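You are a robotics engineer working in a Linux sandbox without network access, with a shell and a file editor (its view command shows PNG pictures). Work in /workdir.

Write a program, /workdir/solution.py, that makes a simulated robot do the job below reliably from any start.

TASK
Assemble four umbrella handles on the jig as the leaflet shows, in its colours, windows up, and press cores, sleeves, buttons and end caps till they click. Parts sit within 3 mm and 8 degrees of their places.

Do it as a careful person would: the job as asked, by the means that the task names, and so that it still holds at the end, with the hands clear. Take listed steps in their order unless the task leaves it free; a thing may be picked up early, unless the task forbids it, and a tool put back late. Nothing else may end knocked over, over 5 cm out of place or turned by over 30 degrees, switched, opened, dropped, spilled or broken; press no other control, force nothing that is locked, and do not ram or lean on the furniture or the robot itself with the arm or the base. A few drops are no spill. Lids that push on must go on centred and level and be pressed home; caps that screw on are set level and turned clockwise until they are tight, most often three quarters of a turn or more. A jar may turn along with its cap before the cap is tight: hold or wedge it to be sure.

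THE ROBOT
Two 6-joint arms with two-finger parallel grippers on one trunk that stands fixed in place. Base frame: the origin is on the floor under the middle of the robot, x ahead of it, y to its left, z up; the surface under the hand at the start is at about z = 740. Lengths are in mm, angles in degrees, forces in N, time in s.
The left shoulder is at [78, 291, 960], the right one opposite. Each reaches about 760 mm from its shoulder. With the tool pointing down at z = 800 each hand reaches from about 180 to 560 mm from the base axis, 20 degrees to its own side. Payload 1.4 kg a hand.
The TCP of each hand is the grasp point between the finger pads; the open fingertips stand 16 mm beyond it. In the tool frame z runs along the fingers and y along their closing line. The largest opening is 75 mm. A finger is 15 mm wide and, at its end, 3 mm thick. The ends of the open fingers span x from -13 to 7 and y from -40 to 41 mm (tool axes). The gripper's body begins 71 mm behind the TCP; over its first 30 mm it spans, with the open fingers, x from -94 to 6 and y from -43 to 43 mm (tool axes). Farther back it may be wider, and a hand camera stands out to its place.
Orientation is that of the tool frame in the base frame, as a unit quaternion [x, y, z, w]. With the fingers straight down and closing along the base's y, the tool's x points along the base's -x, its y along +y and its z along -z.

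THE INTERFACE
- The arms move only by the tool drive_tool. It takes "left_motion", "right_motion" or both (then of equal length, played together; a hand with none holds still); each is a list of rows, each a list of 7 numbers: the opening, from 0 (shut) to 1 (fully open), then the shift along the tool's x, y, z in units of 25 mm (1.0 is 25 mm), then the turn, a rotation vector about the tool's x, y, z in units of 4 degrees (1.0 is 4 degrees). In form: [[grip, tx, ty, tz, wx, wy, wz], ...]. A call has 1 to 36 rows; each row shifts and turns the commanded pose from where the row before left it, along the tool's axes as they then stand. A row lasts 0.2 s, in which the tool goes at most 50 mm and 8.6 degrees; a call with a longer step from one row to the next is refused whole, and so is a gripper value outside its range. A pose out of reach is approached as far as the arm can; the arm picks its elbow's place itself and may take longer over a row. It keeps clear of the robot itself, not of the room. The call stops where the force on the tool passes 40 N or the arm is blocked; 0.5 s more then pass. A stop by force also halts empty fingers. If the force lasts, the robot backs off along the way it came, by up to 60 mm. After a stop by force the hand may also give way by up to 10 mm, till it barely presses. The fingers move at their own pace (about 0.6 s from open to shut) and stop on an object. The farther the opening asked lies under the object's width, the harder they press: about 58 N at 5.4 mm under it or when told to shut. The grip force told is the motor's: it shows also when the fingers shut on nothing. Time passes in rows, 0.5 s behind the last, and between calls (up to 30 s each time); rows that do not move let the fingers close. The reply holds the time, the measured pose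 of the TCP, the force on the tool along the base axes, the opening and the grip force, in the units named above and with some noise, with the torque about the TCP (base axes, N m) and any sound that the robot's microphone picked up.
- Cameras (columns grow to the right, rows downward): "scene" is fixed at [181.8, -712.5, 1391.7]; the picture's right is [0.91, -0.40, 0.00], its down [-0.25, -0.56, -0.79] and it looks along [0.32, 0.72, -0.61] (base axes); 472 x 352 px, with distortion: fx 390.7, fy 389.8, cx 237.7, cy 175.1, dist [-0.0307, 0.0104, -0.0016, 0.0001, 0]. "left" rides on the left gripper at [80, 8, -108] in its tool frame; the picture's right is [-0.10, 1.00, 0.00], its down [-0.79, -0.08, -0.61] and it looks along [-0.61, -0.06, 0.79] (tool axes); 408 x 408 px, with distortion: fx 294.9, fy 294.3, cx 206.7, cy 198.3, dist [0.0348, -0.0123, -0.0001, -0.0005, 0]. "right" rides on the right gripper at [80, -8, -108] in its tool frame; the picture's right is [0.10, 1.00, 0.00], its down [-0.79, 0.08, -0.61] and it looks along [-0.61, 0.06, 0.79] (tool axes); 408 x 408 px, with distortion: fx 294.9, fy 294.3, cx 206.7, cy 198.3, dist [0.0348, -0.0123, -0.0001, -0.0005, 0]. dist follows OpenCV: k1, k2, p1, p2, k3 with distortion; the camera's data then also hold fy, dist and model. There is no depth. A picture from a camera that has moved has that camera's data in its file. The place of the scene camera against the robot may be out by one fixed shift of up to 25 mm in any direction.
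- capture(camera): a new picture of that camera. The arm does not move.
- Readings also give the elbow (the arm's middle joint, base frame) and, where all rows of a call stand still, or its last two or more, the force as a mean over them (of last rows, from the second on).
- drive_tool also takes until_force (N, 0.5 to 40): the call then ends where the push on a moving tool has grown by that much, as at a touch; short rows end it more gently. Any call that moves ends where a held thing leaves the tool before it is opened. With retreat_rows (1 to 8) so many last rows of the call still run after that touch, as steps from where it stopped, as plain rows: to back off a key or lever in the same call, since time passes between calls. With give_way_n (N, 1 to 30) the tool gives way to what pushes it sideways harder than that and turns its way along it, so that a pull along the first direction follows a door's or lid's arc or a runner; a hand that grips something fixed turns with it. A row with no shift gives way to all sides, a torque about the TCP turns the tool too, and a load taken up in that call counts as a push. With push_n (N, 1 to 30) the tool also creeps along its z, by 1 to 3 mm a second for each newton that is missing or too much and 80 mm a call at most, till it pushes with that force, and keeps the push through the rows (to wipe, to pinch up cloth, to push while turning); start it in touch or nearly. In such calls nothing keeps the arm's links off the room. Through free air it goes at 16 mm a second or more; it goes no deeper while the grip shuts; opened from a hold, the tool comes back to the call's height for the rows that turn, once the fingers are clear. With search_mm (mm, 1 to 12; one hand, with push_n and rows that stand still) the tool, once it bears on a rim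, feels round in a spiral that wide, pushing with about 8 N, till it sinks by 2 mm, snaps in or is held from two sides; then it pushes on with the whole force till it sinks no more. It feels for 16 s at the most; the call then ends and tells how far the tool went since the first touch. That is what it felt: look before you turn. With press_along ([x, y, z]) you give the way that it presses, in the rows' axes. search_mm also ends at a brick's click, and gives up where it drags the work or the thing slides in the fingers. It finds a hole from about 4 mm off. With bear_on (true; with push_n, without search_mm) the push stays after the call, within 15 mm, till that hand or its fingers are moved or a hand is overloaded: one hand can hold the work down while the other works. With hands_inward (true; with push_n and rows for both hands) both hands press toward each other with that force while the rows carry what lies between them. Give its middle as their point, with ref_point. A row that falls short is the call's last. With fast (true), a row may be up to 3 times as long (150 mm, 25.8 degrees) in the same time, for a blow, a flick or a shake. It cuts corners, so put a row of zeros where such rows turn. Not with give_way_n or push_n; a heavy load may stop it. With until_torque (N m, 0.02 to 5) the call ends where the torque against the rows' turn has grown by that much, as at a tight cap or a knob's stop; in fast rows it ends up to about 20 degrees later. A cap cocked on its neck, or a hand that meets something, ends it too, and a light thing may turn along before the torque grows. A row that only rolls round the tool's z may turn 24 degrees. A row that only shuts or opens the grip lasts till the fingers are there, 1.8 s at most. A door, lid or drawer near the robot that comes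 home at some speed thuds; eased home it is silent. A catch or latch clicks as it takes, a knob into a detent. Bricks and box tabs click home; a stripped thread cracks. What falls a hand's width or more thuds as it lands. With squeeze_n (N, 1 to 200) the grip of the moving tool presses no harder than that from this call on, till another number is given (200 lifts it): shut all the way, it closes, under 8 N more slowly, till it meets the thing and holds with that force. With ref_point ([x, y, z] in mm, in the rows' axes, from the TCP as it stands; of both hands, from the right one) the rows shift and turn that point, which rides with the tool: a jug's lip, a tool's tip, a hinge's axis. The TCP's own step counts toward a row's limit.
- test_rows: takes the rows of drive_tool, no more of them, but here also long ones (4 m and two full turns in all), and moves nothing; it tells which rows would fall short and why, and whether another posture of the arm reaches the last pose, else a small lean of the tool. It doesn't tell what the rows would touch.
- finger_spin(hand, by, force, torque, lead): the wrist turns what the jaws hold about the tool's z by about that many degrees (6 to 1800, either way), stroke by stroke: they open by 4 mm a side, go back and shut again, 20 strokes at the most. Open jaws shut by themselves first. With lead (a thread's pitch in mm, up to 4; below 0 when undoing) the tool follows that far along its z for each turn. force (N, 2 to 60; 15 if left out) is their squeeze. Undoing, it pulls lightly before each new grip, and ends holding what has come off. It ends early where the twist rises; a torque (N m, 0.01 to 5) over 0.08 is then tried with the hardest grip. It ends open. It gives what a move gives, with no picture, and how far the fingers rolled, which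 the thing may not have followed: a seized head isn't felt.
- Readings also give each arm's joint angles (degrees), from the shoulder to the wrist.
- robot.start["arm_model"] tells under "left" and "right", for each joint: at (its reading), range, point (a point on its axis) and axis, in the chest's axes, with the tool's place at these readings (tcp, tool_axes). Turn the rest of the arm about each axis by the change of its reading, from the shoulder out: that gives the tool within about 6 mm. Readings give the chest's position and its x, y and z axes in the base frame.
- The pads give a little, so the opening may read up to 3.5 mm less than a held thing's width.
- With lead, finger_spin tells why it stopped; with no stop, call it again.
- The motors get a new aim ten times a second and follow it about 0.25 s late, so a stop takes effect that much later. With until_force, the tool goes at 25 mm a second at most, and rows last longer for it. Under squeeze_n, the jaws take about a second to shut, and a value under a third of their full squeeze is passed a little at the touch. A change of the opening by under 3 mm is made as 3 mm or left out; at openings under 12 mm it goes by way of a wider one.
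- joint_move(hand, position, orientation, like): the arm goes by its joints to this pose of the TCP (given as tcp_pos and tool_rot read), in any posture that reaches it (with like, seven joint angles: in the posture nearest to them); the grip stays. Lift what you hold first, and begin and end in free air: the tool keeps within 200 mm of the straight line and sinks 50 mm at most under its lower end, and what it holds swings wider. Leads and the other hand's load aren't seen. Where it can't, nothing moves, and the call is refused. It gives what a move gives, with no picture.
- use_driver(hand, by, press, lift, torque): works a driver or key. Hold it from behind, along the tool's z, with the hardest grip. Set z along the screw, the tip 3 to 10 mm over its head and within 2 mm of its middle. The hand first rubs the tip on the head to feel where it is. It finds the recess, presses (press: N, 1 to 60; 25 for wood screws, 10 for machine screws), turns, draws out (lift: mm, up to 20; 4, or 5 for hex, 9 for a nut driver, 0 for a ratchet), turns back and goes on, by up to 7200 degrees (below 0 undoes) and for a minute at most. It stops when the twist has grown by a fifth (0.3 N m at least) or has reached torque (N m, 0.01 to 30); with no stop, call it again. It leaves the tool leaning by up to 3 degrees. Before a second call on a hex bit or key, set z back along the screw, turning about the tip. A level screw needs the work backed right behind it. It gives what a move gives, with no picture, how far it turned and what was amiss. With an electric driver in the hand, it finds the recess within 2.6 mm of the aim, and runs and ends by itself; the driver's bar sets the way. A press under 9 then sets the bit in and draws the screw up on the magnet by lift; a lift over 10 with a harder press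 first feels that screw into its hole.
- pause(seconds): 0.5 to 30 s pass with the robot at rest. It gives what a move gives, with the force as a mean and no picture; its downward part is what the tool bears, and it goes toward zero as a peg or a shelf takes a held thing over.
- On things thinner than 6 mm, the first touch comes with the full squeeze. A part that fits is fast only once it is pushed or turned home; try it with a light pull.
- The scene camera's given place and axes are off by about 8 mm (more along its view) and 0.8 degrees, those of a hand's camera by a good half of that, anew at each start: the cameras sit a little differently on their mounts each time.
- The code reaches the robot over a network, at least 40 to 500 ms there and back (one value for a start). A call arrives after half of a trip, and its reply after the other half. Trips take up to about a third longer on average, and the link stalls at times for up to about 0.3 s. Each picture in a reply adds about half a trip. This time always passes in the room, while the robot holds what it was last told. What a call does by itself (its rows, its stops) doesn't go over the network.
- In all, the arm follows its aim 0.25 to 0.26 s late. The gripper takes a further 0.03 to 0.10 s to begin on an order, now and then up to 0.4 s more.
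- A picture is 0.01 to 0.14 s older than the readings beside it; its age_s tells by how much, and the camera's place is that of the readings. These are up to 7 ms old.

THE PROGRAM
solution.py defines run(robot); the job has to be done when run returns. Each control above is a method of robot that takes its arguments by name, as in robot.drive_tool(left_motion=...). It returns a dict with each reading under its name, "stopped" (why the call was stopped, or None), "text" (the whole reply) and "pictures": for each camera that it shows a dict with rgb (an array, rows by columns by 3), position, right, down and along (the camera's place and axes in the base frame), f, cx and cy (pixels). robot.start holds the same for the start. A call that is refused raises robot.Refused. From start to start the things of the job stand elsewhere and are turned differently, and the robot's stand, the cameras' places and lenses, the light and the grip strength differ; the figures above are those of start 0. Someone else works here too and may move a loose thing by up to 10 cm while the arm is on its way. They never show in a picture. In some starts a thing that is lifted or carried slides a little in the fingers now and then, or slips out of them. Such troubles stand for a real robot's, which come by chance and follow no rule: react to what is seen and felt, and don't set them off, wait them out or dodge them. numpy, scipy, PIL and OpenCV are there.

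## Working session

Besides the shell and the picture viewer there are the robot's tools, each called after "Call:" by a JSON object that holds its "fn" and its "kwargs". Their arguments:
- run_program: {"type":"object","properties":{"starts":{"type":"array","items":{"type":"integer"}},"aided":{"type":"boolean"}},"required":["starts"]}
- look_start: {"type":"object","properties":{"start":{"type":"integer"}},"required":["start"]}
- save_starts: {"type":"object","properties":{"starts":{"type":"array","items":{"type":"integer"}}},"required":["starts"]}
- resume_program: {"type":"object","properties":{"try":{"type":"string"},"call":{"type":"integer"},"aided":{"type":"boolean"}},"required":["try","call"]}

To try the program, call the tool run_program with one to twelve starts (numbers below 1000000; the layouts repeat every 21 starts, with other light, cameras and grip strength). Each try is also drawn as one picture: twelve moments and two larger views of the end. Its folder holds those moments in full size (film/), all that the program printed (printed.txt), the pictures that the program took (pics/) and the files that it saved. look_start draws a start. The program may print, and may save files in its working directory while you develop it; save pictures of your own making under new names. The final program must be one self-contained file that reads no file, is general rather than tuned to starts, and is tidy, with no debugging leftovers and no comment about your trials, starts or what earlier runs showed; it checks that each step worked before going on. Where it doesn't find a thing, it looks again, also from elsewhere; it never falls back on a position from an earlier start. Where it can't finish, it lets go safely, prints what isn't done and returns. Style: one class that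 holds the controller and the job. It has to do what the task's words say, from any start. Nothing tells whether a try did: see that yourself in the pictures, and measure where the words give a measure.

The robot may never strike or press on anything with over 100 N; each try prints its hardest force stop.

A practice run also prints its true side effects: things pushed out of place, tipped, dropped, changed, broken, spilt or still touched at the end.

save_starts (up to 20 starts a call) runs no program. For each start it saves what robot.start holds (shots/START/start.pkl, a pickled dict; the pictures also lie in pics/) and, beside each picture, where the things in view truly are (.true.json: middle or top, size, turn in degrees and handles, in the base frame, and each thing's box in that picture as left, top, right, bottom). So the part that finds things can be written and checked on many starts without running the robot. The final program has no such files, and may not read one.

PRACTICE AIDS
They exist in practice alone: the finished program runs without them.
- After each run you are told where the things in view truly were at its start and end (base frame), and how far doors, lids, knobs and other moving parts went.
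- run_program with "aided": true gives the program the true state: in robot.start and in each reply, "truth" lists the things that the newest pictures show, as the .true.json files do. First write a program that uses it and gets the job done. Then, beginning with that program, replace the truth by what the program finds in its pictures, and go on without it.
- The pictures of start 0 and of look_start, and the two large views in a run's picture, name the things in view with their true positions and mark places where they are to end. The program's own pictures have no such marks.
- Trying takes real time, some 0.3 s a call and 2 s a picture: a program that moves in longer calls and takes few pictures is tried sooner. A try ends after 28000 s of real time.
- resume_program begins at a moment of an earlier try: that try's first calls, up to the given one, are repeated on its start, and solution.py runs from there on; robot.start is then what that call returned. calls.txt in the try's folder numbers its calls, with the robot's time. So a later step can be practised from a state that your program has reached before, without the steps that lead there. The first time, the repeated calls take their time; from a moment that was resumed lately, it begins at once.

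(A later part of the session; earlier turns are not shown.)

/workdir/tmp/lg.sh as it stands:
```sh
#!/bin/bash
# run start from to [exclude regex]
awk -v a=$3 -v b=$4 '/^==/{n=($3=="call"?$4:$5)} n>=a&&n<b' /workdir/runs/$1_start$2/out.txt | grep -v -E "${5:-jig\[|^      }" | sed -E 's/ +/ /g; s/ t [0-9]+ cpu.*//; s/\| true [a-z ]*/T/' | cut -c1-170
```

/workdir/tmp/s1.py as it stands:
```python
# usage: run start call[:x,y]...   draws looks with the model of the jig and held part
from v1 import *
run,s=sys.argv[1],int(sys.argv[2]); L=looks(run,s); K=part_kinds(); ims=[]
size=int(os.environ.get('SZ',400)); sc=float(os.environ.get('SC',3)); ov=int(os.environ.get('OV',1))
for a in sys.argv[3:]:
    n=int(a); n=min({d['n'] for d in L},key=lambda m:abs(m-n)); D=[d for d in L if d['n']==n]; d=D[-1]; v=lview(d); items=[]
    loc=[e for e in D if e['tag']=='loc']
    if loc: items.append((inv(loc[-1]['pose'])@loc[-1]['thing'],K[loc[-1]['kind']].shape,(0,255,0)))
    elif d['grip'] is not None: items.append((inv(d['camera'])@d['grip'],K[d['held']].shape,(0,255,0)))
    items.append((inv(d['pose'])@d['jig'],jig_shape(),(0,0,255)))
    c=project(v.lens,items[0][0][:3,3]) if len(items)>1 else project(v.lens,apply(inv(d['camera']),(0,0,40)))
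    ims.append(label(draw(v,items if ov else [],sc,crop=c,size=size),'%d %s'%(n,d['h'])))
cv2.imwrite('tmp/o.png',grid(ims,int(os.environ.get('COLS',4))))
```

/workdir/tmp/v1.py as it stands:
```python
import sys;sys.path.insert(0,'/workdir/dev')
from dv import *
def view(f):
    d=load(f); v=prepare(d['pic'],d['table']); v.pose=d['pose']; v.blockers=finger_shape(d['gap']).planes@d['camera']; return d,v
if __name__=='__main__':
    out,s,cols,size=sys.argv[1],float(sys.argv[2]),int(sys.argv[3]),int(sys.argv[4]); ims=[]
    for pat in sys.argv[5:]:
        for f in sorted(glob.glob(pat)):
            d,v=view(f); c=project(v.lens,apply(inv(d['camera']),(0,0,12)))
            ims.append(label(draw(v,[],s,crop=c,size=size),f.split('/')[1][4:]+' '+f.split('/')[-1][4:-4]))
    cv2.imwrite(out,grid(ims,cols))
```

```bash
cd /workdir && cat src/d_job.py
```

```text
# ---------------------------------------------------------------------------------- the robot

HANDS = ('left', 'right')
STIFFNESS = np.array([80., 80, 80, 10, 10, 10])                     # N m per radian
FRICTION = np.array([.38, .62, .2, .65, .67, .56])                  # degrees by which a joint trails its command
LEVER_FRICTION = np.array([0, .0011, .0009, .0022, 0, 0])           # more for each mm that the tool stands out from it
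BEND_FRICTION = np.array([0, .008, .0045, 0, 0, 0])                 # and for each degree that it is bent
IMBALANCE = {'left': (-.03, -.1, -.22, 0, .01, .08), 'right': (0, -.4, .02, -.02, .1, .11)}   # its lag when at ease
EASE = np.array([.13, .22, .18, .29, .29, .27])                     # so much less lag is left after a small step
KICK = np.array([.1, .4, .3, .5, .5, .5])                           # the brief extra lead that frees a joint
FLEX = np.array([.3, .1, .07, .08, .15, .13])                       # the share of a lag that the motors don't read
FLEX_RANGE = np.array([[-.46, -1.54, -1.32, -.94, -.66, -.6], [.46, 1.43, .72, .72, .77, .66]])   # the lags that it holds for
SLACK = np.array([.14, .07, .1, .15, .15, .15])                     # what no calibration foretells, in degrees
SLACK_TRAVEL = np.array([.8, 8, 8, 8, 4, 4])                        # the travel that renews it
SCATTER = np.array([.08, .16, .2, .15, .1, .1])                    # by how much a small step misses
MOST_LAG = 27.5                                                     # beyond this the arm counts as blocked
MOST_FORCE = 42.
FEELING = .1                                                        # the pace of a move that may end in a touch
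SAFE_HEIGHT = 826.
PARKED = 260, 25, 950
TABLE_SIDE = 603.                                                   # how far to the left of the jig the table ends, at the room's wall
TRUNK_EDGE = np.array([161., 834])                                  # x and z of the upper front edge of the robot's stand
OFFSET, PLAY, BASE, TOOL = (slice(6 * i, 6 * i + 6) for i in range(4))
JIG = slice(48, 54)
USUAL_ERRORS = np.r_[0, .3, .3, 0, 0, 0, np.zeros(6), 2.8, 0, -.7, 0, -.53, 0, 0, 0, -2, 0, -.1, 0]
JIG_GUESS = shift(500, 70, PEG_HEIGHT)
PLATE = plain([block(-74, 0, -160, 160, -42, -33.8)])
SWEEP = ((260, -35, 930, -12, -45), (230, -28, 930, -12, 0), (230, 15, 930, -12, 0), (230, 45, 930, -12, 0), (370, 33, 940, 0, 0),
         (470, 26, 950, 18, 0), (470, 4, 950, 18, 0), (370, 8, 940, 0, 0), (370, -22, 940, 0, 0), (470, -18, 950, 18, 0),
         (435, -20, 885, 0, 90), (330, 0, 930, 0, 0), (300, 25, 930, 0, -45))
ASIDES = np.array(list(product(np.arange(-4, 4.1, .25), repeat=2)))
OUTLOOKS = [turn('z', yaw) @ turn('y', -pitch) @ DOWN @ turn('z', roll)
            for yaw in range(-90, 91, 15) for pitch in range(-25, 46, 10) for roll in range(-90, 91, 45)]
CELLS = np.stack(np.meshgrid(np.arange(170, 725, 3.), np.arange(-560, 740, 3.), [TABLE + 5], indexing='ij'), -1)[:, :, 0]


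def base_of(hand):
    return shift(60, 300 if hand == 'left' else -300, 920)


def around(hand, radius, bearing, height, pitch=0., roll=0.):
    """A tool pose by its distance from the arm's base, its bearing toward the arm's own side and its lean outward."""
    pose = shift(60, -300, height) @ turn('z', -bearing) @ shift(radius) @ turn('y', -pitch) @ DOWN @ turn('z', -roll)
    return pose * MIRROR[hand]


def flex(lag):
    return (FLEX - .04) * np.clip(lag, *FLEX_RANGE) + .04 * lag


def sag(joints):
    """How far the weight of the arm bends its shoulder and wrist beyond what the motors read."""
    return np.sin(np.radians(np.cumsum(joints * (0, 1, 1, 1, 0, 0), -1))) * (0, .48, 0, .75, 0, 0)


class Assembler:
    """The controller of both arms, and the job."""

    def __init__(self, robot):
        self.robot, self.clicks, self.sweeps, self.chance = robot, 0, 0, np.random.default_rng(0)
        self.blanks, self.failures = [], []
        self.errors, self.doubt = self.first_guess()
        self.sightings = []
        self.work, self.kinds, self.things, self.fixtures, self.arms = jig_shape(), part_kinds(), [], [], {}
        for index, hand in enumerate(HANDS):
            self.arms[hand] = Record(span=slice(24 * index, 24 * index + 24), opening=75., drag=np.zeros((2, 6)),
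                                     table=np.float32([5.14, .08, .21]), held=None, grip=None, adrift=True)
        self.read(robot.start)
        for hand, arm in self.arms.items():
            arm.command = arm.anchor = arm.joints
            arm.mount = inv(forward(hand, arm.joints)[0]) @ self.camera_reading(robot.start['pictures'][hand])
            arm.camera = arm.mount

    # ------------------------------------------------------------------------------ where the hands truly are

    @staticmethod
    def first_guess():
        """The errors of both arms and of the jig's place, and their covariance; an arm's turn the tool more than they shift it."""
        sizes = np.r_[.45, .25, .55, 2.8, 1.5, 2.4, SLACK, 1, 1, 1.8, .18, .25, .01, .4, .25, 1.5, .12, .12, .3]
        doubts = []
        for hand in HANDS:
            pose, jacobian = forward(hand, np.array([0., 35, 86, 59, 90, 0]))
            mix = np.eye(24)
            mix[12:15, OFFSET] = -pose[:3, :3] @ jacobian[:3]
            doubts.append(mix @ np.diag(sizes ** 2) @ mix.T)
        return np.r_[USUAL_ERRORS, USUAL_ERRORS, np.zeros(6)], block_diag(*doubts, spread([50, 80, .5], [.05, .05, 8]))

    def tool(self, hand, sensitivity=False):
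        """The tool's true pose, as far as it is known; also its twist for each of the arm's errors, if asked."""
        arm = self.arms[hand]
        errors = self.errors[arm.span]
        links = arm.joints + errors[OFFSET] + errors[PLAY] * self.kept(hand) + sag(arm.joints) - flex(arm.command - arm.joints)
        pose, jacobian = forward(hand, links)
        pose = base_of(hand) @ twist(errors[BASE]) @ inv(base_of(hand)) @ pose @ twist(errors[TOOL])
        if sensitivity:
            return pose, np.c_[jacobian, jacobian, adjoint(inv(pose) @ base_of(hand)), np.eye(6)]
        return pose

    def angles(self, hand, poses):
        """The angles that the motors would read, but for their flex, at true tool poses; and the room to the limits."""
        errors = self.errors[self.arms[hand].span]
        base = base_of(hand) @ twist(errors[BASE]) @ inv(base_of(hand))
        links, room = inverse(hand, inv(base) @ poses @ inv(twist(errors[TOOL])))
        return links - errors[OFFSET] - errors[PLAY] * self.kept(hand) - sag(links), room

    @property
    def jig(self):
        return JIG_GUESS @ twist(self.errors[JIG])

    def kept(self, hand):
        """The share of each joint's play that is still as it was at the hand's last picture."""
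        arm = self.arms[hand]
        return np.exp(-np.maximum(np.abs(arm.joints - arm.anchor) - .08, 0) / SLACK_TRAVEL)

    def note_joints(self, hand, joints):
        """Brings what is known of an arm's play up to the joint angles of a picture."""
        arm, keep = self.arms[hand], np.ones(len(self.errors))
        arm.joints = joints
        keep[arm.span][PLAY] = self.kept(hand)
        fresh = np.zeros(len(self.errors))
        fresh[arm.span][PLAY] = SLACK ** 2
        self.errors *= keep
        self.doubt = self.doubt * np.outer(keep, keep) + np.diag(fresh * (1 - keep ** 2))
        arm.anchor = joints

    def listen(self, reply):
        self.clicks += 'snap' in str(reply.get('heard'))
        return reply

    def read(self, reply):
        self.reply = self.listen(reply)
        for hand, arm in self.arms.items():
            joints = np.delete(reply[hand + '_joint angles'], 2)
            pose, jacobian = forward(hand, joints)
            miss = apply(inv(pose), reply[hand + '_tcp_pos'])
            arm.joints = joints + jacobian[:3].T @ np.linalg.solve(jacobian[:3] @ jacobian[:3].T + 2 * np.eye(3), miss)
            arm.gap = reply[hand + '_finger_gap']
        return reply

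    # ------------------------------------------------------------------------------ looking

    @staticmethod
    def camera_reading(picture):
        axes = np.c_[picture['right'], picture['down'], picture['along']]
        return frame(Rotation.from_matrix(axes).as_matrix(), picture['position'])

    def look(self, hand):
        """A new picture from a hand's camera, with what is needed to place it later."""
        arm = self.arms[hand]
        picture = self.listen(self.robot.capture(camera=hand))['pictures'][hand]
        self.note_joints(hand, inverse(hand, self.camera_reading(picture) @ inv(arm.mount))[0])
        view = prepare(picture, arm.table)
        view.hand, view.joints, view.command, view.gap = hand, arm.joints, arm.command, arm.gap
        self.place_view(view)
        return view

    def place_view(self, view):
        arm = self.arms[view.hand]
        now = arm.joints, arm.command
        arm.joints, arm.command = view.joints, view.command
        tool, view.sensitivity = self.tool(view.hand, True)
        arm.joints, arm.command = now
        view.pose = tool @ arm.camera
        fingers = combine([(inv(arm.camera), finger_shape(view.gap))])
        view.blockers, view.free = fingers.planes, ~cover(view, fingers.solids, 3)

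    def calibrate_camera(self, hand, views):
        """Finds where the camera sits on its hand from the fingers in its pictures."""
        arm, fingers = self.arms[hand], finger_shape(views[0].gap)
        nominal = inv(arm.mount)
        doubt = adjoint(arm.mount) @ spread([3, 3, 5.5], .35) @ adjoint(arm.mount).T
        views = [sharpen(prepare(view.lens, arm.table)) for view in views]
        pose = max((fit(view, fingers, nominal, doubt * 3, reach=24, start=shift(z=depth) @ nominal)
                    for view in views[:3] for depth in (-9, -3, 3, 9)), key=lambda result: result.support).pose
        for _ in range(2):
            results = [fit(view, fingers, pose, spread(3, 1), widths=(1.4, 1)) for view in views]
            information = sum(result.information for result in results) * 4 / len(views)
            pull = sum(result.information @ untwist(inv(pose) @ result.pose) for result in results) * 4 / len(views)
            pose = pose @ twist(np.linalg.solve(information + inv(doubt), pull + inv(doubt) @ untwist(inv(pose) @ nominal)))
        arm.camera = inv(pose)

    def balance_colours(self, hand, views):
        """Takes the commonest pale yellow on the table's plane for the table's tone in this camera."""
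        grid, tones = np.array(list(product(range(230, 640, 12), range(-450, 560, 12), [TABLE]))), []
        for view in views:
            points = apply(inv(view.pose), grid)
            pixels = project(view.lens, points)
            seen = (points[:, 2] > 50) & (pixels > 0).all(1) & (pixels < view.rgb.shape[0]).all(1)
            tones.append(sample(view.tone, pixels[None])[0][seen])
        tones = np.vstack(tones)
        tones = tones[(tones[:, 0] > -.4) & (norm(tones[:, 1:], axis=1) < .15)]
        middle = np.median(tones, axis=0)
        for _ in range(4):
            middle = np.median(tones[norm(tones[:, 1:] - middle[1:], axis=1) < .05], axis=0)
        self.arms[hand].table += middle
        for view in views:
            vars(view).update(vars(prepare(view.lens, self.arms[hand].table)))
            self.place_view(view)

    def find_jig(self, view):
        """Looks for the jig by the coloured labels on its wall; tells whether it was found."""
        self.note_joints(view.hand, view.joints)
        self.place_view(view)
        pose, slopes = self.expect_jig(view)
        doubt = slopes @ self.doubt @ slopes.T + spread(.5, .2)
        marks = []
        for y, colour, area in zip(PEGS, ('red', 'blue', 'pink', 'teal'), (60, 200, 200, 200)):
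            for blob in blobs(view, patches(view, colour)[0], PEG_HEIGHT + 14, .3 * area, 2 * area):
                if np.abs(blob.place - apply(self.jig, (0, y, 0))).max() < 170:
                    marks.append(((9.2, y, 14), blob.pixel, blob.place))
        pairs = [(a, b) for a, b in product(marks, marks)
                 if a[0][1] > b[0][1] and norm((a[2] - b[2]) / (a[0][1] - b[0][1]) - (0, 1, 0)) < .4]
        best, sharp = None, sharpen(view)
        for group in sorted(pairs, key=lambda pair: pair[1][0][1] - pair[0][0][1])[:8] + [(mark,) for mark in marks[:6]]:
            points, pixels = (np.array([mark[i] for mark in group]) for i in (0, 1))
            for roll in (0, -4, 4):
                start = pin(view, pose @ turn('x', roll), doubt, points, pixels)
                result = fit(sharp, self.work, pose, 2 * doubt, reach=5, widths=(5, 4, 3, 2, 1.4, 1, 1), start=start)
                if result.support > 80 and (best is None or result.quality > best.quality):
                    best = result
            if best and best.quality > .72:
                break
        self.last = best
        if best is None or best.quality < .58:
            return False
        self.learn(view, best)
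        return True

    def expect_jig(self, view):
        """Where the jig should be in a view, and how that depends on the errors."""
        pose = inv(view.pose) @ self.jig
        slopes = np.zeros((6, len(self.errors)))
        slopes[:, self.arms[view.hand].span] = -adjoint(inv(self.arms[view.hand].camera @ pose)) @ view.sensitivity
        slopes[:, JIG] = np.eye(6)
        return pose, slopes

    def learn(self, view, result):
        """Corrects the arm's errors and the jig's place by a fit of the jig; a surprise is put down to the joints' play."""
        noise = inv(result.information + 1e-4 * np.eye(6)) + spread(.1, .03)
        if self.sightings is not None:
            self.sightings.append((view, result.pose, noise))
            self.solve_errors()
        else:
            pose, slopes = self.expect_jig(view)
            miss, play = untwist(inv(pose) @ result.pose), np.zeros(len(self.errors))
            play[self.arms[view.hand].span][PLAY] = SLACK ** 2
            self.doubt += np.diag(play) * np.clip(miss @ inv(slopes @ self.doubt @ slopes.T + noise) @ miss / 12 - 1, 0, 4)
            gain = self.doubt @ slopes.T @ inv(slopes @ self.doubt @ slopes.T + noise)
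            self.errors = self.errors + gain @ miss
            self.doubt = self.doubt - gain @ slopes @ self.doubt
            self.doubt = (self.doubt + self.doubt.T) / 2
        self.place_view(view)

    def solve_errors(self):
        """Works the errors out anew from all the sightings of the jig so far, with little weight on odd ones."""
        usual, doubt = self.first_guess()
        for stage in range(5):
            information = inv(doubt)
            pull = information @ (usual - self.errors)
            for view, seen, noise in self.sightings:
                self.place_view(view)
                pose, slopes = self.expect_jig(view)
                miss, play = untwist(inv(pose) @ seen), slopes[:, self.arms[view.hand].span][:, PLAY]
                weight = inv(noise + play @ np.diag(SLACK ** 2) @ play.T)
                weight /= 1 + (stage > 1) * miss @ weight @ miss / 24
                play[:] = 0
                information = information + slopes.T @ weight @ slopes
                pull = pull + slopes.T @ weight @ miss
            self.doubt = inv(information)
            self.errors = self.errors + self.doubt @ pull

    def sight_jig(self, view, blockers=None):
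        """Measures the jig in a view and learns from it; tells whether that worked."""
        pose, slopes = self.expect_jig(view)
        doubt = slopes @ self.doubt @ slopes.T * 3 + spread(.3, .1)
        edges = visible(view, pose, self.work, blockers)[0]
        if len(edges) < 60:
            return False
        jacobian = outline(view, pose, edges)[2]
        reach = min(40., 1.5 * np.sqrt(np.percentile(np.einsum('ij,jk,ik->i', jacobian, doubt, jacobian), 80)))
        result = fit(sharpen(view), self.work, pose, doubt, blockers, reach, (5, 4, 3, 2, 1.4, 1) if reach > 12 else (2.5, 2, 1.4, 1))
        self.last = result
        if result.quality < (.55 if reach > 12 else .4):
            return False
        self.learn(view, result)
        return True

    # ------------------------------------------------------------------------------ motors

    def rows(self, hand, commands):
        """The rows of drive_tool that take an arm's command through (joint angles, pace) pairs."""
        arm, rows = self.arms[hand], []
        pose = forward(hand, arm.command)[0]
        for goal, pace in commands:
            for count in range(1, 200):
                poses = [pose] + [forward(hand, q)[0] for q in np.linspace(arm.command, goal, count + 1)[1:]]
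                steps = np.array([untwist(inv(a) @ b) for a, b in zip(poses, poses[1:])]) / [25, 25, 25, 4, 4, 4]
                if norm(steps.reshape(-1, 3), axis=1).max() < 1.95 * pace:
                    break
            rows += [[arm.opening / 75, *step] for step in steps.tolist()]
            pose, arm.command = poses[-1], np.array(goal)
        return rows

    def drive(self, commands, rest=0, **options):
        """Plays joint commands, given for each hand that moves; tells why it stopped, if it did."""
        rows = {hand: self.rows(hand, goals) for hand, goals in commands.items()}
        count = max(map(len, rows.values())) + rest
        for hand in rows:
            rows[hand] += [[self.arms[hand].opening / 75] + [0.] * 6] * (count - len(rows[hand]))
        for first in range(0, count, 36):
            motions = {hand + '_motion': rows[hand][first:first + 36] for hand in rows}
            reply = self.read(self.robot.drive_tool(**motions, **options))
            if reply['stopped'] or 'out of reach' in reply['text']:
                return self.note_stop(reply)
        return None

    def note_stop(self, reply):
        """A stop leaves both arms commanded to about where they are; gives its reason."""
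        for arm in self.arms.values():
            arm.command, arm.adrift = arm.joints.copy(), True
        return reply['stopped'] or 'out of reach'

    def take_command(self, hand, joints):
        """Goes to joint angles in free air, which also makes them the known command."""
        arm, pose = self.arms[hand], forward(hand, joints)[0]
        quaternion = Rotation.from_matrix(pose[:3, :3]).as_quat()
        reply = self.read(self.robot.joint_move(hand=hand, position=pose[:3, 3].tolist(), orientation=quaternion.tolist()))
        arm.command, arm.adrift = np.array(joints), False
        if reply['stopped']:
            self.note_stop(reply)
```

```bash
cd /workdir && cat tmp/j1.py && python tmp/j1.py 028 63 960 1110 | cut -c1-200; grep -n REPLY runs/028_start63/out.txt | cut -c1-160 | grep -v snap | head -20
```

```text
from v1 import *
run,s,a,b=sys.argv[1],sys.argv[2],int(sys.argv[3]),int(sys.argv[4])
for d in looks(run,s):
    if d['tag']=='look' and a<=d['n']<=b: print(d['n'],d['h'][0],'q',np.round(d['q'],1),'lag',np.round(d['c']-d['q'],1),'tool',np.round((d['pose']@inv(d['camera']))[:3,3]))
964 l q [23.3 51.4 58.2 62.  94.3 24.5] lag [ 0.1 -1.6 -0.7  0.3  0.2  0.1] tool [492. 111. 853.]
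979 r q [ 19.4  36.   86.7  59.3  85.1 -24.7] lag [-0.3  0.3  0.4 -1.1 -0.8 -1.1] tool [ 406. -177.  853.]
981 r q [ 25.5  31.4  95.8  56.1 103.9  86.1] lag [ 0.2 -1.9  1.4 -1.   0.8  0.2] tool [ 393. -130.  841.]
983 r q [ 24.4  37.   92.   55.4 112.9  82.2] lag [-0.6  0.9  1.4 -1.5  1.1 -1. ] tool [ 416. -155.  823.]
985 r q [ 24.   40.9  94.   50.6 113.   81.4] lag [-0.7  0.9  1.2 -1.4  0.9 -1. ] tool [ 415. -160.  789.]
987 r q [ 23.9  43.1  96.   46.  113.   81. ] lag [-0.7  0.9  1.3 -1.4  0.8 -0.9] tool [ 413. -161.  767.]
995 r q [ 24.4  40.   92.6  53.1 112.8  81.7] lag [ 0.3 -1.8 -0.2 -0.2 -0.2  0.1] tool [ 415. -158.  799.]
997 r q [ 37.7  65.3  33.6  64.7 104.1  36.2] lag [ 0.4 -0.1  2.  -0.7 -0.7 -0.8] tool [498.  31. 854.]
999 r q [ 39.1  60.2  47.5  55.9 105.   37. ] lag [ 0.3 -2.4  1.8 -1.4  0.6  0.5] tool [482.  33. 835.]
1004 r q [ 37.8  64.6  41.2  58.5 104.1  35.9] lag [-0.4  0.5  0.9 -0.2 -0.7 -0.8] tool [493.  31. 827.]
1009 r q [ 38.1  66.7  36.5  63.  102.8  36.1] lag [-0.4 -0.2  3.1 -1.5  0.6 -0.6] tool [489.  32. 825.]
1017 r q [ 37.8  65.2  37.9  60.8 105.6  35.9] lag [ 0.2 -3.3  3.8 -2.7  0.7 -0.6] tool [504.  24. 831.]
1025 r q [ 38.8  65.2  38.6  60.3 105.6  36.1] lag [ 0.4 -3.   3.  -2.   0.8  0.5] tool [496.  34. 829.]
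1033 r q [ 38.5  65.8  37.6  61.  105.3  36. ] lag [-0.1 -3.5  4.  -2.7 -0.7 -0.7] tool [498.  32. 828.]
1041 r q [ 38.3  68.3  32.   64.2 104.5  36. ] lag [-0.3 -0.6  3.5 -3.  -0.4 -0.8] tool [499.  35. 832.]
1049 r q [ 38.   66.   37.6  61.2 105.   36.2] lag [ 0.1 -3.4  3.7 -2.5 -0.7  0.6] tool [498.  27. 827.]
1057 r q [ 38.6  64.1  41.3  59.2 104.9  35.8] lag [-0.4 -2.7  2.1 -1.3 -0.5 -0.7] tool [492.  31. 826.]
1065 r q [ 38.4  67.4  34.8  63.6 104.9  35.9] lag [-0.3 -0.7  3.5 -2.  -0.5 -0.6] tool [493.  32. 829.]
1073 r q [ 38.2  66.   37.6  61.1 104.9  35.6] lag [-0.4 -3.   3.1 -2.1 -0.7 -0.7] tool [495.  30. 828.]
1081 r q [ 37.9  66.   37.   61.9 104.7  36. ] lag [ 0.  -3.5  4.3 -2.9 -0.6  0.5] tool [500.  27. 828.]
1087 r q [ 38.1  64.4  40.5  59.7 105.1  35.9] lag [ 0.2 -3.1  3.4 -2.  -0.5 -0.8] tool [498.  26. 828.]
1095 r q [ 38.2  66.3  37.2  61.7 105.2  35.9] lag [ 0.1 -3.8  4.6 -3.1  0.8 -0.1] tool [497.  28. 826.]
1029:   [1474] REPLY right hand out of reach, approached as far as the arm can: row 1 (row 1: the arm can't take that pose from this posture; short by 11.0 mm a
```

```bash
cd /workdir && for a in "63 1110 1244" "63 1244 1295" "63 1295 1430" "72 1092 1233" "77 1074 1212" "79 854 995"; do echo "#### $a"; bash tmp/lg.sh 028 $a 'jig\[|^      |locate|grip\[' | cut -c1-130 | head -15; done
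```

```text
#### 63 1110 1244
== button 2 call 1110
 inspect[1110+5] black button (281 201 747) yaw 105 tilt 0 s1.04 -> (280 212 744) yaw 108 tilt 3 s0.84 T(280 212 744) yaw -73.0 ti
 pick[1115] left cost 0.0 w 11.2 open 25.2 [ -1.3 0. 17.3 0. -15. 0. ] tool [ -7. -12. -72.]
 floor 0.75
 settle 0.71 in 1 
 mount[1126]
 slide 6.1 (-11.2 0.2) r[-0.1 -0.1 0. ] -> 4.9 (-11.6 0.3) r[ 0.1 -0.1 -0. ]
 touch 0.91
 slide 4.1 (-11.0 0.2) r[ 0.1 -0.1 -0. ] -> 9.1 (-9.2 -0.1) r[ 0.1 -0.1 -0.1]
 settle 3.36 in 4 [-0.73 1.16 -1.73 2.42 2.9 -0.43]
 settle 1.25 in 4 
 slide 5.7 (-0.0 -0.3) r[-1.8 -2.5 -0.2] -> 6.0 (-0.1 -0.5) r[-1.9 -2.5 -0.3]
 nudge (2.2, 1.3) 5.9 (-0.0 -0.6) r[-1.9 -2.5 -0.3]
 settle 1.92 in 4 
 slide 7.1 (0.7 1.2) r[ 0.1 -0.2 -0.1] -> 7.4 (0.3 0.7) r[ 0.1 -0.2 -0.1]
#### 63 1244 1295
== button 2 call 1244
 inspect[1244+4] black button (492 360 747) yaw 45 tilt 0 s0.84 -> (495 361 743) yaw 44 tilt 4 s0.88 T(493 360 744) yaw 45.0 tilt 
 pick[1248] left cost 0.2 w 11.2 open 25.2 [ -1.3 0. 17.3 0. -15. 0. ] tool [ 9. -12. 43.]
 floor 0.90
 settle 0.99 in 2 
 mount[1260]
 slide 5.6 (-11.7 -0.1) r[0.2 0.3 0.1] -> 5.2 (-11.4 -0.3) r[ 0. 0. -0.2]
 touch 1.18
 slide 4.1 (-10.7 -0.4) r[ 0. 0. -0.2] -> 11.7 (-6.8 -1.5) r[-0.3 -0.3 -0. ]
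 settle 0.47 in 3 
 settle 0.72 in 3 
 slide 6.6 (-0.2 -0.0) r[-0.1 -0.2 0.5] -> 1.5 (0.2 -0.4) r[ 0.1 -0.3 0.5]
 nudge (2.2, 1.3) 1.0 (-0.4 -0.1) r[ 0.1 -0.1 0.4]
 entered[1278] [0. 0.]
 settle 0.48 in 1 
#### 63 1295 1430
== button 3 call 1295
 inspect[1295+4] yellow button (304 -46 745) yaw -105 tilt 0 s0.84 -> (304 -46 744) yaw -104 tilt 1 s0.91 T(304 -46 744) yaw -105.
 pick[1299] right cost 0.0 w 11.2 open 25.2 [ -1.3 0. 17.3 0. -15. 0. ] tool [ 10. -12. 76.]
 floor 0.79
 settle 0.77 in 5 
 mount[1315]
 slide 5.8 (-15.3 0.9) r[-0.2 0.8 0.2] -> 6.3 (-14.8 1.1) r[-0.2 0.7 0.3]
 touch 2.29
 slide 4.2 (-13.5 1.1) r[-0.2 0.7 0.3] -> 14.7 (-9.1 4.0) r[0.3 0.1 0.2]
 settle 7.89 in 4 [ 3.2 2. 0.26 4. -5.53 0.11]
 settle 3.85 in 4 [ 1.2 -0.83 0.33 3.23 -6.7 0.3 ]
 slide 5.8 (-1.2 0.8) r[-3.2 6.7 -0.3] -> 6.3 (1.4 3.8) r[-3.1 6.2 -0.1]
 nudge (2.2, 1.3) 12.6 (-2.2 5.5) r[-3.2 6.9 0.1]
 settle 4.52 in 4 [ 1.86 1.21 0.85 -0.19 -1.38 0.32]
 slide 5.2 (-2.4 -2.5) r[ 0.2 1.4 -0.3] -> 5.7 (0.4 -0.9) r[ 0.4 0.7 -0.3]
#### 72 1092 1233
== button 3 call 1092
 inspect[1092+5] yellow button (400 -401 744) yaw -11 tilt 3 s0.97 -> (401 -402 744) yaw -11 tilt 1 s0.95 T(401 -402 744) yaw 170.
 pick[1097] right cost 0.0 w 11.2 open 25.2 [ -0.8 0. 17.1 0. -10. 0. ] tool [ -1. -9. -11.]
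 floor 2.79
 settle 1.74 in 6 
 mount[1113]
 slide 10.2 (-14.2 -0.3) r[ 0.3 0. -0.2] -> 10.9 (-11.9 0.6) r[ 0.4 -0.7 -0.2]
 touch 6.94
 slide 8.3 (-10.0 0.7) r[ 0.4 -0.7 -0.2] -> 11.7 (-10.7 -0.4) r[ 0.3 -0.5 -0.3]
 settle 6.33 in 4 [-1.97 -2.05 -3.28 -0.91 0.72 -0.21]
 settle 5.55 in 4 [-1.59 -1.96 -2.75 -0.77 0.1 -0.14]
 slide 8.8 (1.6 1.9) r[ 0.8 -0.1 0.1] -> 8.7 (1.8 1.5) r[ 0.8 -0.1 0.1]
 nudge (2.2, 1.3) 8.9 (1.4 2.5) r[ 0.8 -0.1 0.1]
 settle 3.96 in 4 [-0.03 1.19 -3.77 0.22 1.31 0.03]
 slide 9.8 (-0.7 -1.7) r[-0.2 -1.3 -0. ] -> 9.8 (-0.3 -1.8) r[-0.2 -1.4 -0.1]
#### 77 1074 1212
== button 3 call 1074
 inspect[1074+4] yellow button (379 -95 744) yaw -40 tilt 1 s0.88 -> (380 -93 744) yaw -42 tilt 1 s0.93 T(380 -94 744) yaw 138.0 t
 pick[1078] right cost 0.0 w 11.2 open 25.2 [ -1.3 0. 17.3 0. -15. 0. ] tool [ -4. -15. -42.]
 floor 0.56
 settle 2.24 in 6 [ 0.06 0.68 -1.67 -0.47 -0.31 -0.81]
 mount[1094]
 slide 10.5 (-14.8 -0.0) r[-0.5 0.3 0.1] -> 10.6 (-14.7 -0.3) r[-0.4 -0.1 0. ]
 touch 6.64
 slide 8.0 (-12.7 -0.1) r[-0.4 -0.1 0. ] -> 11.1 (-14.5 -0.7) r[-0.4 0.3 -0. ]
 settle 7.68 in 4 [ 3.64 1.08 1.36 0.58 -0.49 -0. ]
 settle 7.65 in 4 [ 3.61 1.14 1.14 0.61 -0.56 -0.16]
 slide 4.9 (-3.6 -1.2) r[-0.6 0.6 0.2] -> 4.9 (-3.5 -1.6) r[-0.6 0.6 0.1]
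 nudge (2.2, 1.3) 4.5 (-4.2 -2.4) r[-0.9 0.7 0.1]
 settle 10.80 in 4 [ 4.92 2.11 1.71 0.27 -1.15 0.03]
 slide 4.4 (-3.7 -1.5) r[-0.3 1.2 -0. ] -> 4.5 (-3.7 -1.6) r[-0.2 1.1 -0. ]
#### 79 854 995
== button 2 call 854
 inspect[854+5] black button (505 -430 744) yaw -75 tilt 3 s0.96 -> (505 -428 744) yaw -77 tilt 3 s0.87 T(506 -428 744) yaw 103.0 
 pick[859] right cost 0.0 w 11.2 open 25.2 [ -1.3 0. 17.3 0. -15. 0. ] tool [ -8. -10. -77.]
 floor -0.77
 settle 1.12 in 6 
 mount[875]
 slide 7.4 (-13.8 0.7) r[ 0.1 0.1 -0.1] -> 5.9 (-13.3 1.1) r[ 0.2 -0. 0.1]
 touch 1.91
 slide 4.2 (-12.2 1.1) r[ 0.2 -0. 0.1] -> 12.1 (-11.6 1.3) r[ 0.6 -0.4 0. ]
 settle 0.64 in 4 
 settle 2.29 in 4 [-0.61 -0.25 -0.94 -2.69 4.29 -0.3 ]
 slide 7.0 (0.5 0.2) r[ 2.7 -4.3 0.3] -> 6.9 (0.4 0.5) r[ 2.7 -4.3 0.5]
 nudge (2.2, 1.3) 6.8 (0.1 1.0) r[ 2.7 -4.4 0.6]
 settle 3.47 in 4 [ 1.39 0.81 -1.51 0.13 0.41 0.36]
 slide 7.5 (-1.8 -1.2) r[-0.1 -0.4 -0.4] -> 6.4 (-2.0 -0.8) r[ 0. -0.6 -0.3]
```

```bash
cd /workdir && bash tmp/lg.sh 028 77 1074 1212 '^      |locate' | cut -c1-130 | head -32; python tmp/j1.py 028 77 1076 1125; SC=1 SZ=408 COLS=4 python tmp/s1.py 028 77 1094 1096 1098 1103 1108 1116 1124 1132
```

```text
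== button 3 call 1074
 jig[1076] True Q 0.59 [-0.21 0.87 -0.28 0.17 0.13 -0.04]
 jig[1078] True Q 0.76 [ 0.13 0.74 0.32 0.04 -0.07 0.07]
 inspect[1074+4] yellow button (379 -95 744) yaw -40 tilt 1 s0.88 -> (380 -93 744) yaw -42 tilt 1 s0.93 T(380 -94 744) yaw 138.0 t
 pick[1078] right cost 0.0 w 11.2 open 25.2 [ -1.3 0. 17.3 0. -15. 0. ] tool [ -4. -15. -42.]
 jig[1080] True Q 0.75 [-0.05 1.51 1.29 0.08 -0.13 0.13]
 jig[1082] True Q 0.68 [ 0.35 -0.63 0.12 -0.02 0. -0.07]
 jig[1084] True Q 0.63 [-0.05 0.4 0.25 0.04 -0.04 0.02]
 floor 0.56
 settle 2.24 in 6 [ 0.06 0.68 -1.67 -0.47 -0.31 -0.81]
 grip[1094] gap 10.5 Q 0.66 [-2.52 -0.6 0.88 -0.76 3.86 1.07] SLID
 mount[1094]
 grip[1096] gap 10.5 Q 0.66 [ 0.11 0.1 -0.01 -0.18 1.18 0.08] 
 jig[1096] True Q 0.70 [ 0.75 -0.7 0.39 -0.01 -0.03 -0.15]
 grip[1098] gap 10.5 Q 0.70 [-3.44 -0.45 3.1 -1.32 1.88 0.45] SLID
 jig[1098] True Q 0.58 [-1.06 0.33 -1.46 -0.08 0.14 0.1 ]
 slide 10.5 (-14.8 -0.0) r[-0.5 0.3 0.1] -> 10.6 (-14.7 -0.3) r[-0.4 -0.1 0. ]
 touch 6.64
 slide 8.0 (-12.7 -0.1) r[-0.4 -0.1 0. ] -> 11.1 (-14.5 -0.7) r[-0.4 0.3 -0. ]
 grip[1103] gap 10.5 Q 0.45 [-0.07 0.09 -0.05 -0.23 -0.33 -0.14] 
 jig[1103] True Q 0.57 [ 0.77 0.05 0.74 -0.01 -0.13 -0.05]
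 settle 7.68 in 4 [ 3.64 1.08 1.36 0.58 -0.49 -0. ]
 grip[1108] gap 10.5 Q 0.41 [ 0.03 0.02 0.07 -0.23 -0.22 -0.01] 
 jig[1108] True Q 0.56 [ 0.22 -0.1 -0.17 -0.04 -0.01 -0.03]
 settle 7.65 in 4 [ 3.61 1.14 1.14 0.61 -0.56 -0.16]
 slide 4.9 (-3.6 -1.2) r[-0.6 0.6 0.2] -> 4.9 (-3.5 -1.6) r[-0.6 0.6 0.1]
 nudge (2.2, 1.3) 4.5 (-4.2 -2.4) r[-0.9 0.7 0.1]
 grip[1116] gap 10.5 Q 0.58 [ 0.02 0.13 0.05 -0.02 -0.12 -0.14] 
 jig[1116] True Q 0.55 [-0.01 -0.04 -0.13 -0.01 0.03 -0.02]
 settle 10.80 in 4 [ 4.92 2.11 1.71 0.27 -1.15 0.03]
 slide 4.4 (-3.7 -1.5) r[-0.3 1.2 -0. ] -> 4.5 (-3.7 -1.6) r[-0.2 1.1 -0. ]
 nudge (2.2, 1.3) 4.4 (-4.6 -1.7) r[-0.3 1.3 0. ]
1076 r q [ 32.4  31.6  94.6  53.4  86.4 -36.8] lag [-0.1 -1.7  0.9 -0.7 -1.  -1. ] tool [ 375. -112.  847.]
1078 r q [29.8 31.2 95.3 55.3 93.9 80. ] lag [-0.1 -1.4  0.8  0.6  0.4  0.3] tool [365. -78. 847.]
1080 r q [ 31.3  30.7 102.5  44.5 103.2  79. ] lag [ 0.1  1.2  0.5 -1.3  0.5 -0.7] tool [376. -92. 821.]
1082 r q [ 30.5  34.4 105.5  37.2 102.1  77.3] lag [-0.3  1.2  0.3 -0.5 -0.7 -0.5] tool [377. -96. 786.]
1084 r q [ 30.1  36.6 107.1  32.4 101.1  77.2] lag [-0.4  1.2  0.9 -1.2 -0.7 -0.5] tool [378. -94. 767.]
1094 r q [ 29.9  31.6 106.6  37.2 101.3  77.7] lag [-0.3 -1.1 -1.2  0.5  0.4 -0.6] tool [377. -96. 798.]
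1096 r q [29.1 51.9 58.8 55.4 98.2 35.2] lag [-0.3  1.3 -0.8  0.3 -0.8 -0.8] tool [496. -49. 852.]
1098 r q [30.  49.  68.6 47.7 98.9 35.7] lag [ 0.3 -1.8  0.7 -0.9  0.4  0.4] tool [483. -49. 831.]
1103 r q [28.9 51.6 66.3 47.3 97.5 35.1] lag [-0.5  1.4 -1.   0.2 -0.7 -0.5] tool [493. -49. 823.]
1108 r q [28.9 51.8 66.  47.3 97.8 35. ] lag [-0.2  0.5 -0.1 -2.2  1.2 -0.4] tool [493. -50. 822.]
1116 r q [28.8 52.2 65.4 48.  97.3 35.1] lag [-0.5  1.3 -1.1 -2.5 -0.3  0.5] tool [493. -50. 822.]
1124 r q [28.9 52.6 64.6 48.7 97.7 35.1] lag [-0.2  1.2 -1.  -2.9  1.8 -0.1] tool [493. -50. 822.]
```

View /workdir/tmp/o.png

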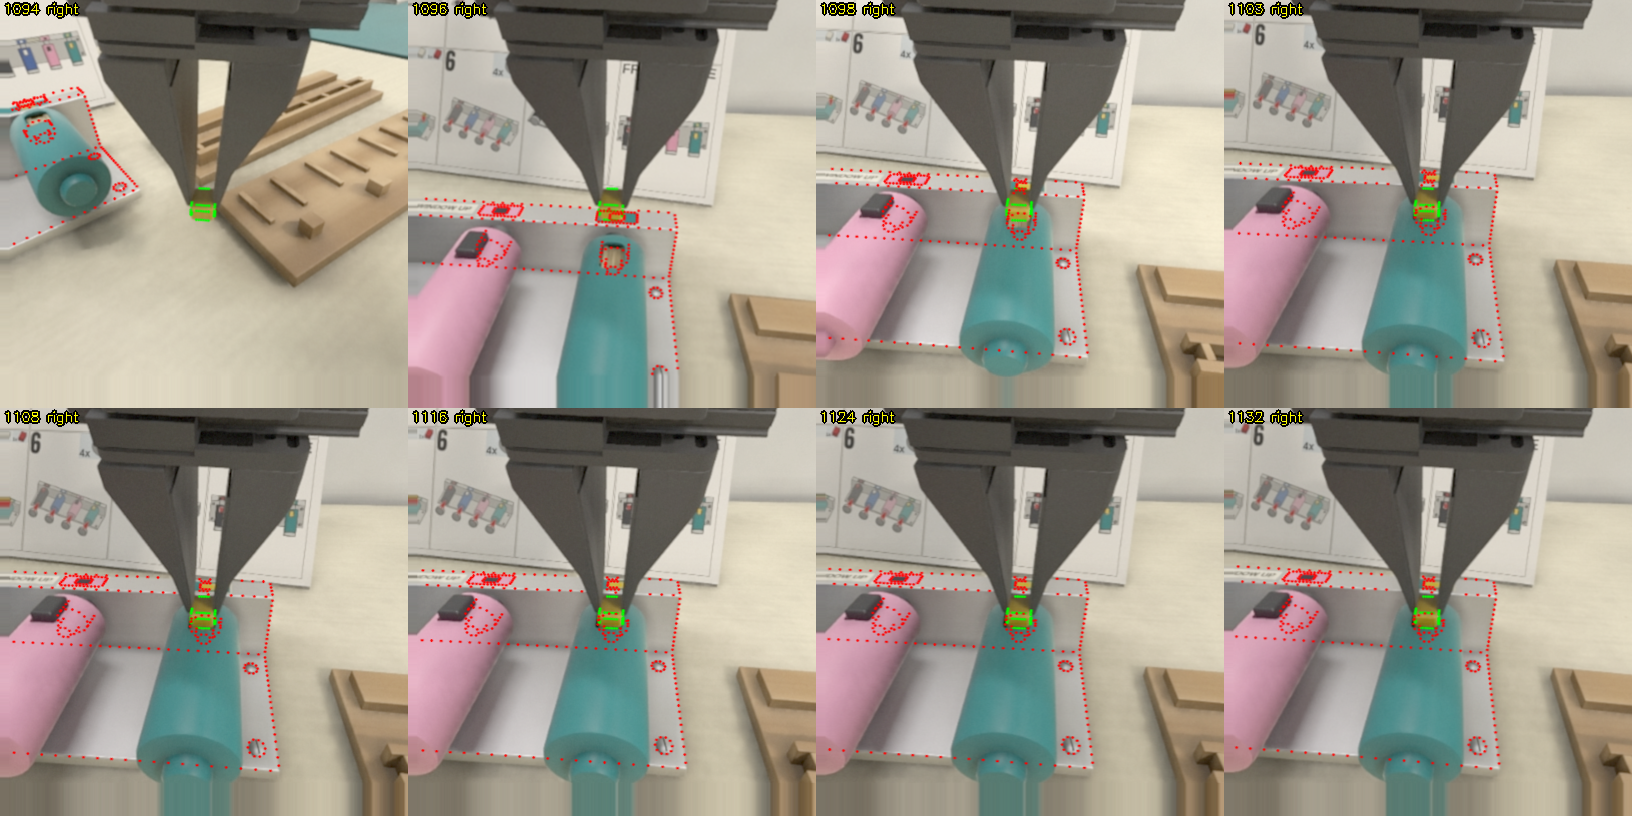

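```bash
cd /workdir && cat tmp/s1.py; sed -n 1,60p dev/dv.py
```

```text
# usage: run start call[:x,y]...   draws looks with the model of the jig and held part
from v1 import *
run,s=sys.argv[1],int(sys.argv[2]); L=looks(run,s); K=part_kinds(); ims=[]
size=int(os.environ.get('SZ',400)); sc=float(os.environ.get('SC',3)); ov=int(os.environ.get('OV',1))
for a in sys.argv[3:]:
    n=int(a); n=min({d['n'] for d in L},key=lambda m:abs(m-n)); D=[d for d in L if d['n']==n]; d=D[-1]; v=lview(d); items=[]
    loc=[e for e in D if e['tag']=='loc']
    if loc: items.append((inv(loc[-1]['pose'])@loc[-1]['thing'],K[loc[-1]['kind']].shape,(0,255,0)))
    elif d['grip'] is not None: items.append((inv(d['camera'])@d['grip'],K[d['held']].shape,(0,255,0)))
    items.append((inv(d['pose'])@d['jig'],jig_shape(),(0,0,255)))
    c=project(v.lens,items[0][0][:3,3]) if len(items)>1 else project(v.lens,apply(inv(d['camera']),(0,0,40)))
    ims.append(label(draw(v,items if ov else [],sc,crop=c,size=size),'%d %s'%(n,d['h'])))
cv2.imwrite('tmp/o.png',grid(ims,int(os.environ.get('COLS',4))))
import os; os.environ["OPENBLAS_NUM_THREADS"]="1"
import sys,pickle,glob,inspect,time
from prog import *
cv2.setNumThreads(1)
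np.set_printoptions(precision=2,suppress=True,linewidth=200)
def load(f): return pickle.load(open(f,'rb'))
def campose(p): return frame(Rotation.from_matrix(np.c_[p['right'],p['down'],p['along']]).as_matrix(),p['position'])
NOM={'right':twist([80.37,-8.28,-107.76,-30.58,-27.75,81.13]),'left':twist([78.79,7.66,-107.94,-28.45,-31.37,91.8])}
def draw(v,items,s=2,gamma=True,crop=None,size=None):
    im=v.lens['rgb'][:,:,::-1]
    if gamma: im=(255*(im/255.)**.6).astype(np.uint8)
    im=cv2.resize(np.ascontiguousarray(im),None,fx=s,fy=s,interpolation=cv2.INTER_CUBIC)
    for it in items:
        T,m=it[:2]; col=it[2] if len(it)>2 else (0,255,0)
        e=visible(v,T,m,it[3] if len(it)>3 else None)[0]
        for u in project(v.lens,apply(T,e[:,:3])): cv2.circle(im,tuple(np.round(((u+.5)*s-.5)*16).astype(int)),11,col,-1,cv2.LINE_AA,4)
    if size:
        c=project(v.lens,items[0][0][:3,3]) if crop is None else np.array(crop)
        im=cv2.getRectSubPix(im,(size,size),tuple(map(float,c*s)))
    return np.ascontiguousarray(im[::-1,::-1])
def grid(ims,cols):
    H=max(i.shape[0] for i in ims);W=max(i.shape[1] for i in ims);o=np.zeros((H*((len(ims)+cols-1)//cols),W*cols,3),np.uint8)
    for k,i in enumerate(ims): o[k//cols*H:k//cols*H+i.shape[0],k%cols*W:k%cols*W+i.shape[1]]=i
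    return o
def label(im,t): cv2.putText(im,t,(3,13),0,.45,(0,0,0),3); cv2.putText(im,t,(3,13),0,.45,(0,255,255),1); return im
def shapefit(items,build,fixed=(),widths=(2,1.5,1,1,1),sd=1.,par=None):
    """items: dict(v,T,T0,cov,[blk]); optimises poses T and the keyword parameters of build"""
    p0={k:v.default for k,v in inspect.signature(build).parameters.items()}; p0.update(par or {}); par=dict(p0); names=[k for k in par if k not in fixed]; N=len(names)
    for w in widths:
        m=build(**par); ms=[build(**{**par,k:par[k]+1e-3}) for k in names]
        H=np.eye(N)/sd**2; g=np.array([p0[k]-par[k] for k in names])/sd**2; back=[]; allr=[]
        for d in items:
            v,T=d['v'],d['T']; e,ix=visible(v,T,m,d.get('blk'))
            if len(e)<8: continue
            u,n,Jp=outline(v,T,e); r,q=match(v,u,n,w); Js=[]
            for m2 in ms:
                if len(m2.edges)!=len(m.edges): Js.append(0*r); continue
                de=(m2.edges-m.edges)[ix]/1e-3; dirn=(e[:,:3]-m.edges[ix,:3])/np.where(e[:,6:7]==0,1,e[:,6:7])
                Js.append((Jp[:,:3]*(de[:,:3]+dirn*de[:,6:7])).sum(1))
            Js=np.stack(Js,1); ww=e[:,7]*q/(1+(2*r/w)**2)/(.7*w)**2; I=inv(d['cov'])
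            A=Jp.T@(Jp*ww[:,None])+I; B=Jp.T@(Js*ww[:,None]); b=Jp.T@(ww*r)+I@untwist(inv(T)@d['T0'])
            H+=Js.T@(Js*ww[:,None])-B.T@inv(A)@B; g+=Js.T@(ww*r)-B.T@inv(A)@b; back.append((d,A,B,b)); allr.append(np.c_[ix,r,q])
            d['Q']=e[:,7]@(q*np.exp(-.5*(r/.8)**2))/e[:,7].sum()
        s=np.linalg.solve(H,g)
        for k,x in zip(names,s): par[k]+=x
        for d,A,B,b in back: d['T']=d['T']@twist(np.linalg.solve(A,b-B@s))
    print(', '.join('%s=%.2f'%(k,par[k]) for k in par)); print('  sd',np.sqrt(np.diag(inv(H)))); print('  Q',np.percentile([d.get('Q',0) for d in items],[0,10,50,90]))
    return par,np.vstack(allr)
import json
def looks(run,s):
    L=[]
    with open(glob.glob(f'/workdir/runs/{run}_start{s}')[0]+'/looks.pkl','rb') as f:
        while True:
            try: L.append(pickle.load(f)); L[-1]['dir']=f'/workdir/runs/{run}_start{s}'
            except EOFError: break
    P=sorted([f[:-4] for f in glob.glob(L[0]['dir']+'/pics/*.png') if '/000_' not in f],key=lambda f:int(f.split('/')[-1].split('_')[0])); N=sorted({d['n'] for d in L}); P=P[len(P)-len(N):]
    M=dict(zip(N,P))
    for d in L: d['file']=M[d['n']]
    return L
def lview(d):
```

```bash
cd /workdir && SC=6 SZ=330 COLS=5 OV=0 python tmp/s1.py 028 77 1084 1094 1096 1098 1103 && cp tmp/o.png tmp/o1.png && SC=6 SZ=330 COLS=5 python tmp/s1.py 028 77 1084 1094 1096 1098 1103 && cp tmp/o.png tmp/o2.png &&  SC=6 SZ=330 COLS=5 python tmp/s1.py 028 72 1103 1113 1115 1117 1122 && python -c "
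import cv2,numpy as np
cv2.imwrite('tmp/o.png',np.vstack([cv2.imread('tmp/'+f) for f in ('o1.png','o2.png','o.png')]))"; bash tmp/lg.sh 028 72 1092 1233 '^      |jig' | cut -c1-130 | head -18; for s in 63 64 65 67 68 72 74 76 77 78 79 81; do awk -v s=$s '/^==/{k=$2 $3} /SLID/{printf "%s:%s ", k, $1} END{print " <- " s}' runs/028_start$s/out.txt | sed 's/grip//g'; done
```

```text
== button 3 call 1092
 inspect[1092+5] yellow button (400 -401 744) yaw -11 tilt 3 s0.97 -> (401 -402 744) yaw -11 tilt 1 s0.95 T(401 -402 744) yaw 170.
 pick[1097] right cost 0.0 w 11.2 open 25.2 [ -0.8 0. 17.1 0. -10. 0. ] tool [ -1. -9. -11.]
 locate[1099] button True [ 0.5 1.4 -0.2 0.64 0.67 1.52] T(401 -402 744) yaw 170.0 tilt 0
 locate[1101] button True [-0.12 0.17 -0.27 0.73 -0.48 0.53] T(401 -402 744) yaw 170.0 tilt 0
 locate[1103] button True [ 0.12 -1.1 -0.32 0.41 -1.5 0.29] T(401 -402 744) yaw 170.0 tilt 0
 floor 2.79
 settle 1.74 in 6 
 grip[1113] gap 10.3 Q 0.60 [-0. -0.18 -0.79 0.04 -0.74 0.14] 
 mount[1113]
 grip[1115] gap 10.3 Q 0.74 [ 0.16 -0.21 -0.83 0.04 -0.29 0.17] 
 grip[1117] gap 10.3 Q 0.68 [-5.44 -0.96 6.03 0.36 9.96 -0.21] SLID
 slide 10.2 (-14.2 -0.3) r[ 0.3 0. -0.2] -> 10.9 (-11.9 0.6) r[ 0.4 -0.7 -0.2]
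 touch 6.94
 slide 8.3 (-10.0 0.7) r[ 0.4 -0.7 -0.2] -> 11.7 (-10.7 -0.4) r[ 0.3 -0.5 -0.3]
 grip[1122] gap 10.3 Q 0.61 [-1.08 0.5 2.7 0.41 -0.69 -0.24] SLID
 settle 6.33 in 4 [-1.97 -2.05 -3.28 -0.91 0.72 -0.21]
 grip[1127] gap 10.3 Q 0.62 [ 0.04 -0.18 -0.42 -0.01 0.67 0.29] 
button1:[899] button2:[1009] button2:[1135] button3:[1324] button3:[1514] button3:[1645]  <- 63
button1:[727]  <- 64
button1:[757] button1:[764] button3:[878]  <- 65
catch0:[288] button3:[1102]  <- 67
cap0:[1010]  <- 68
button2:[1068] button3:[1117] button3:[1122] button3:[1259]  <- 72
 <- 74
button3:[999]  <- 76
button3:[1094] button3:[1098] button3:[1244]  <- 77
button3:[1111]  <- 78
button2:[889]  <- 79
clearcall:[120]  <- 81
```

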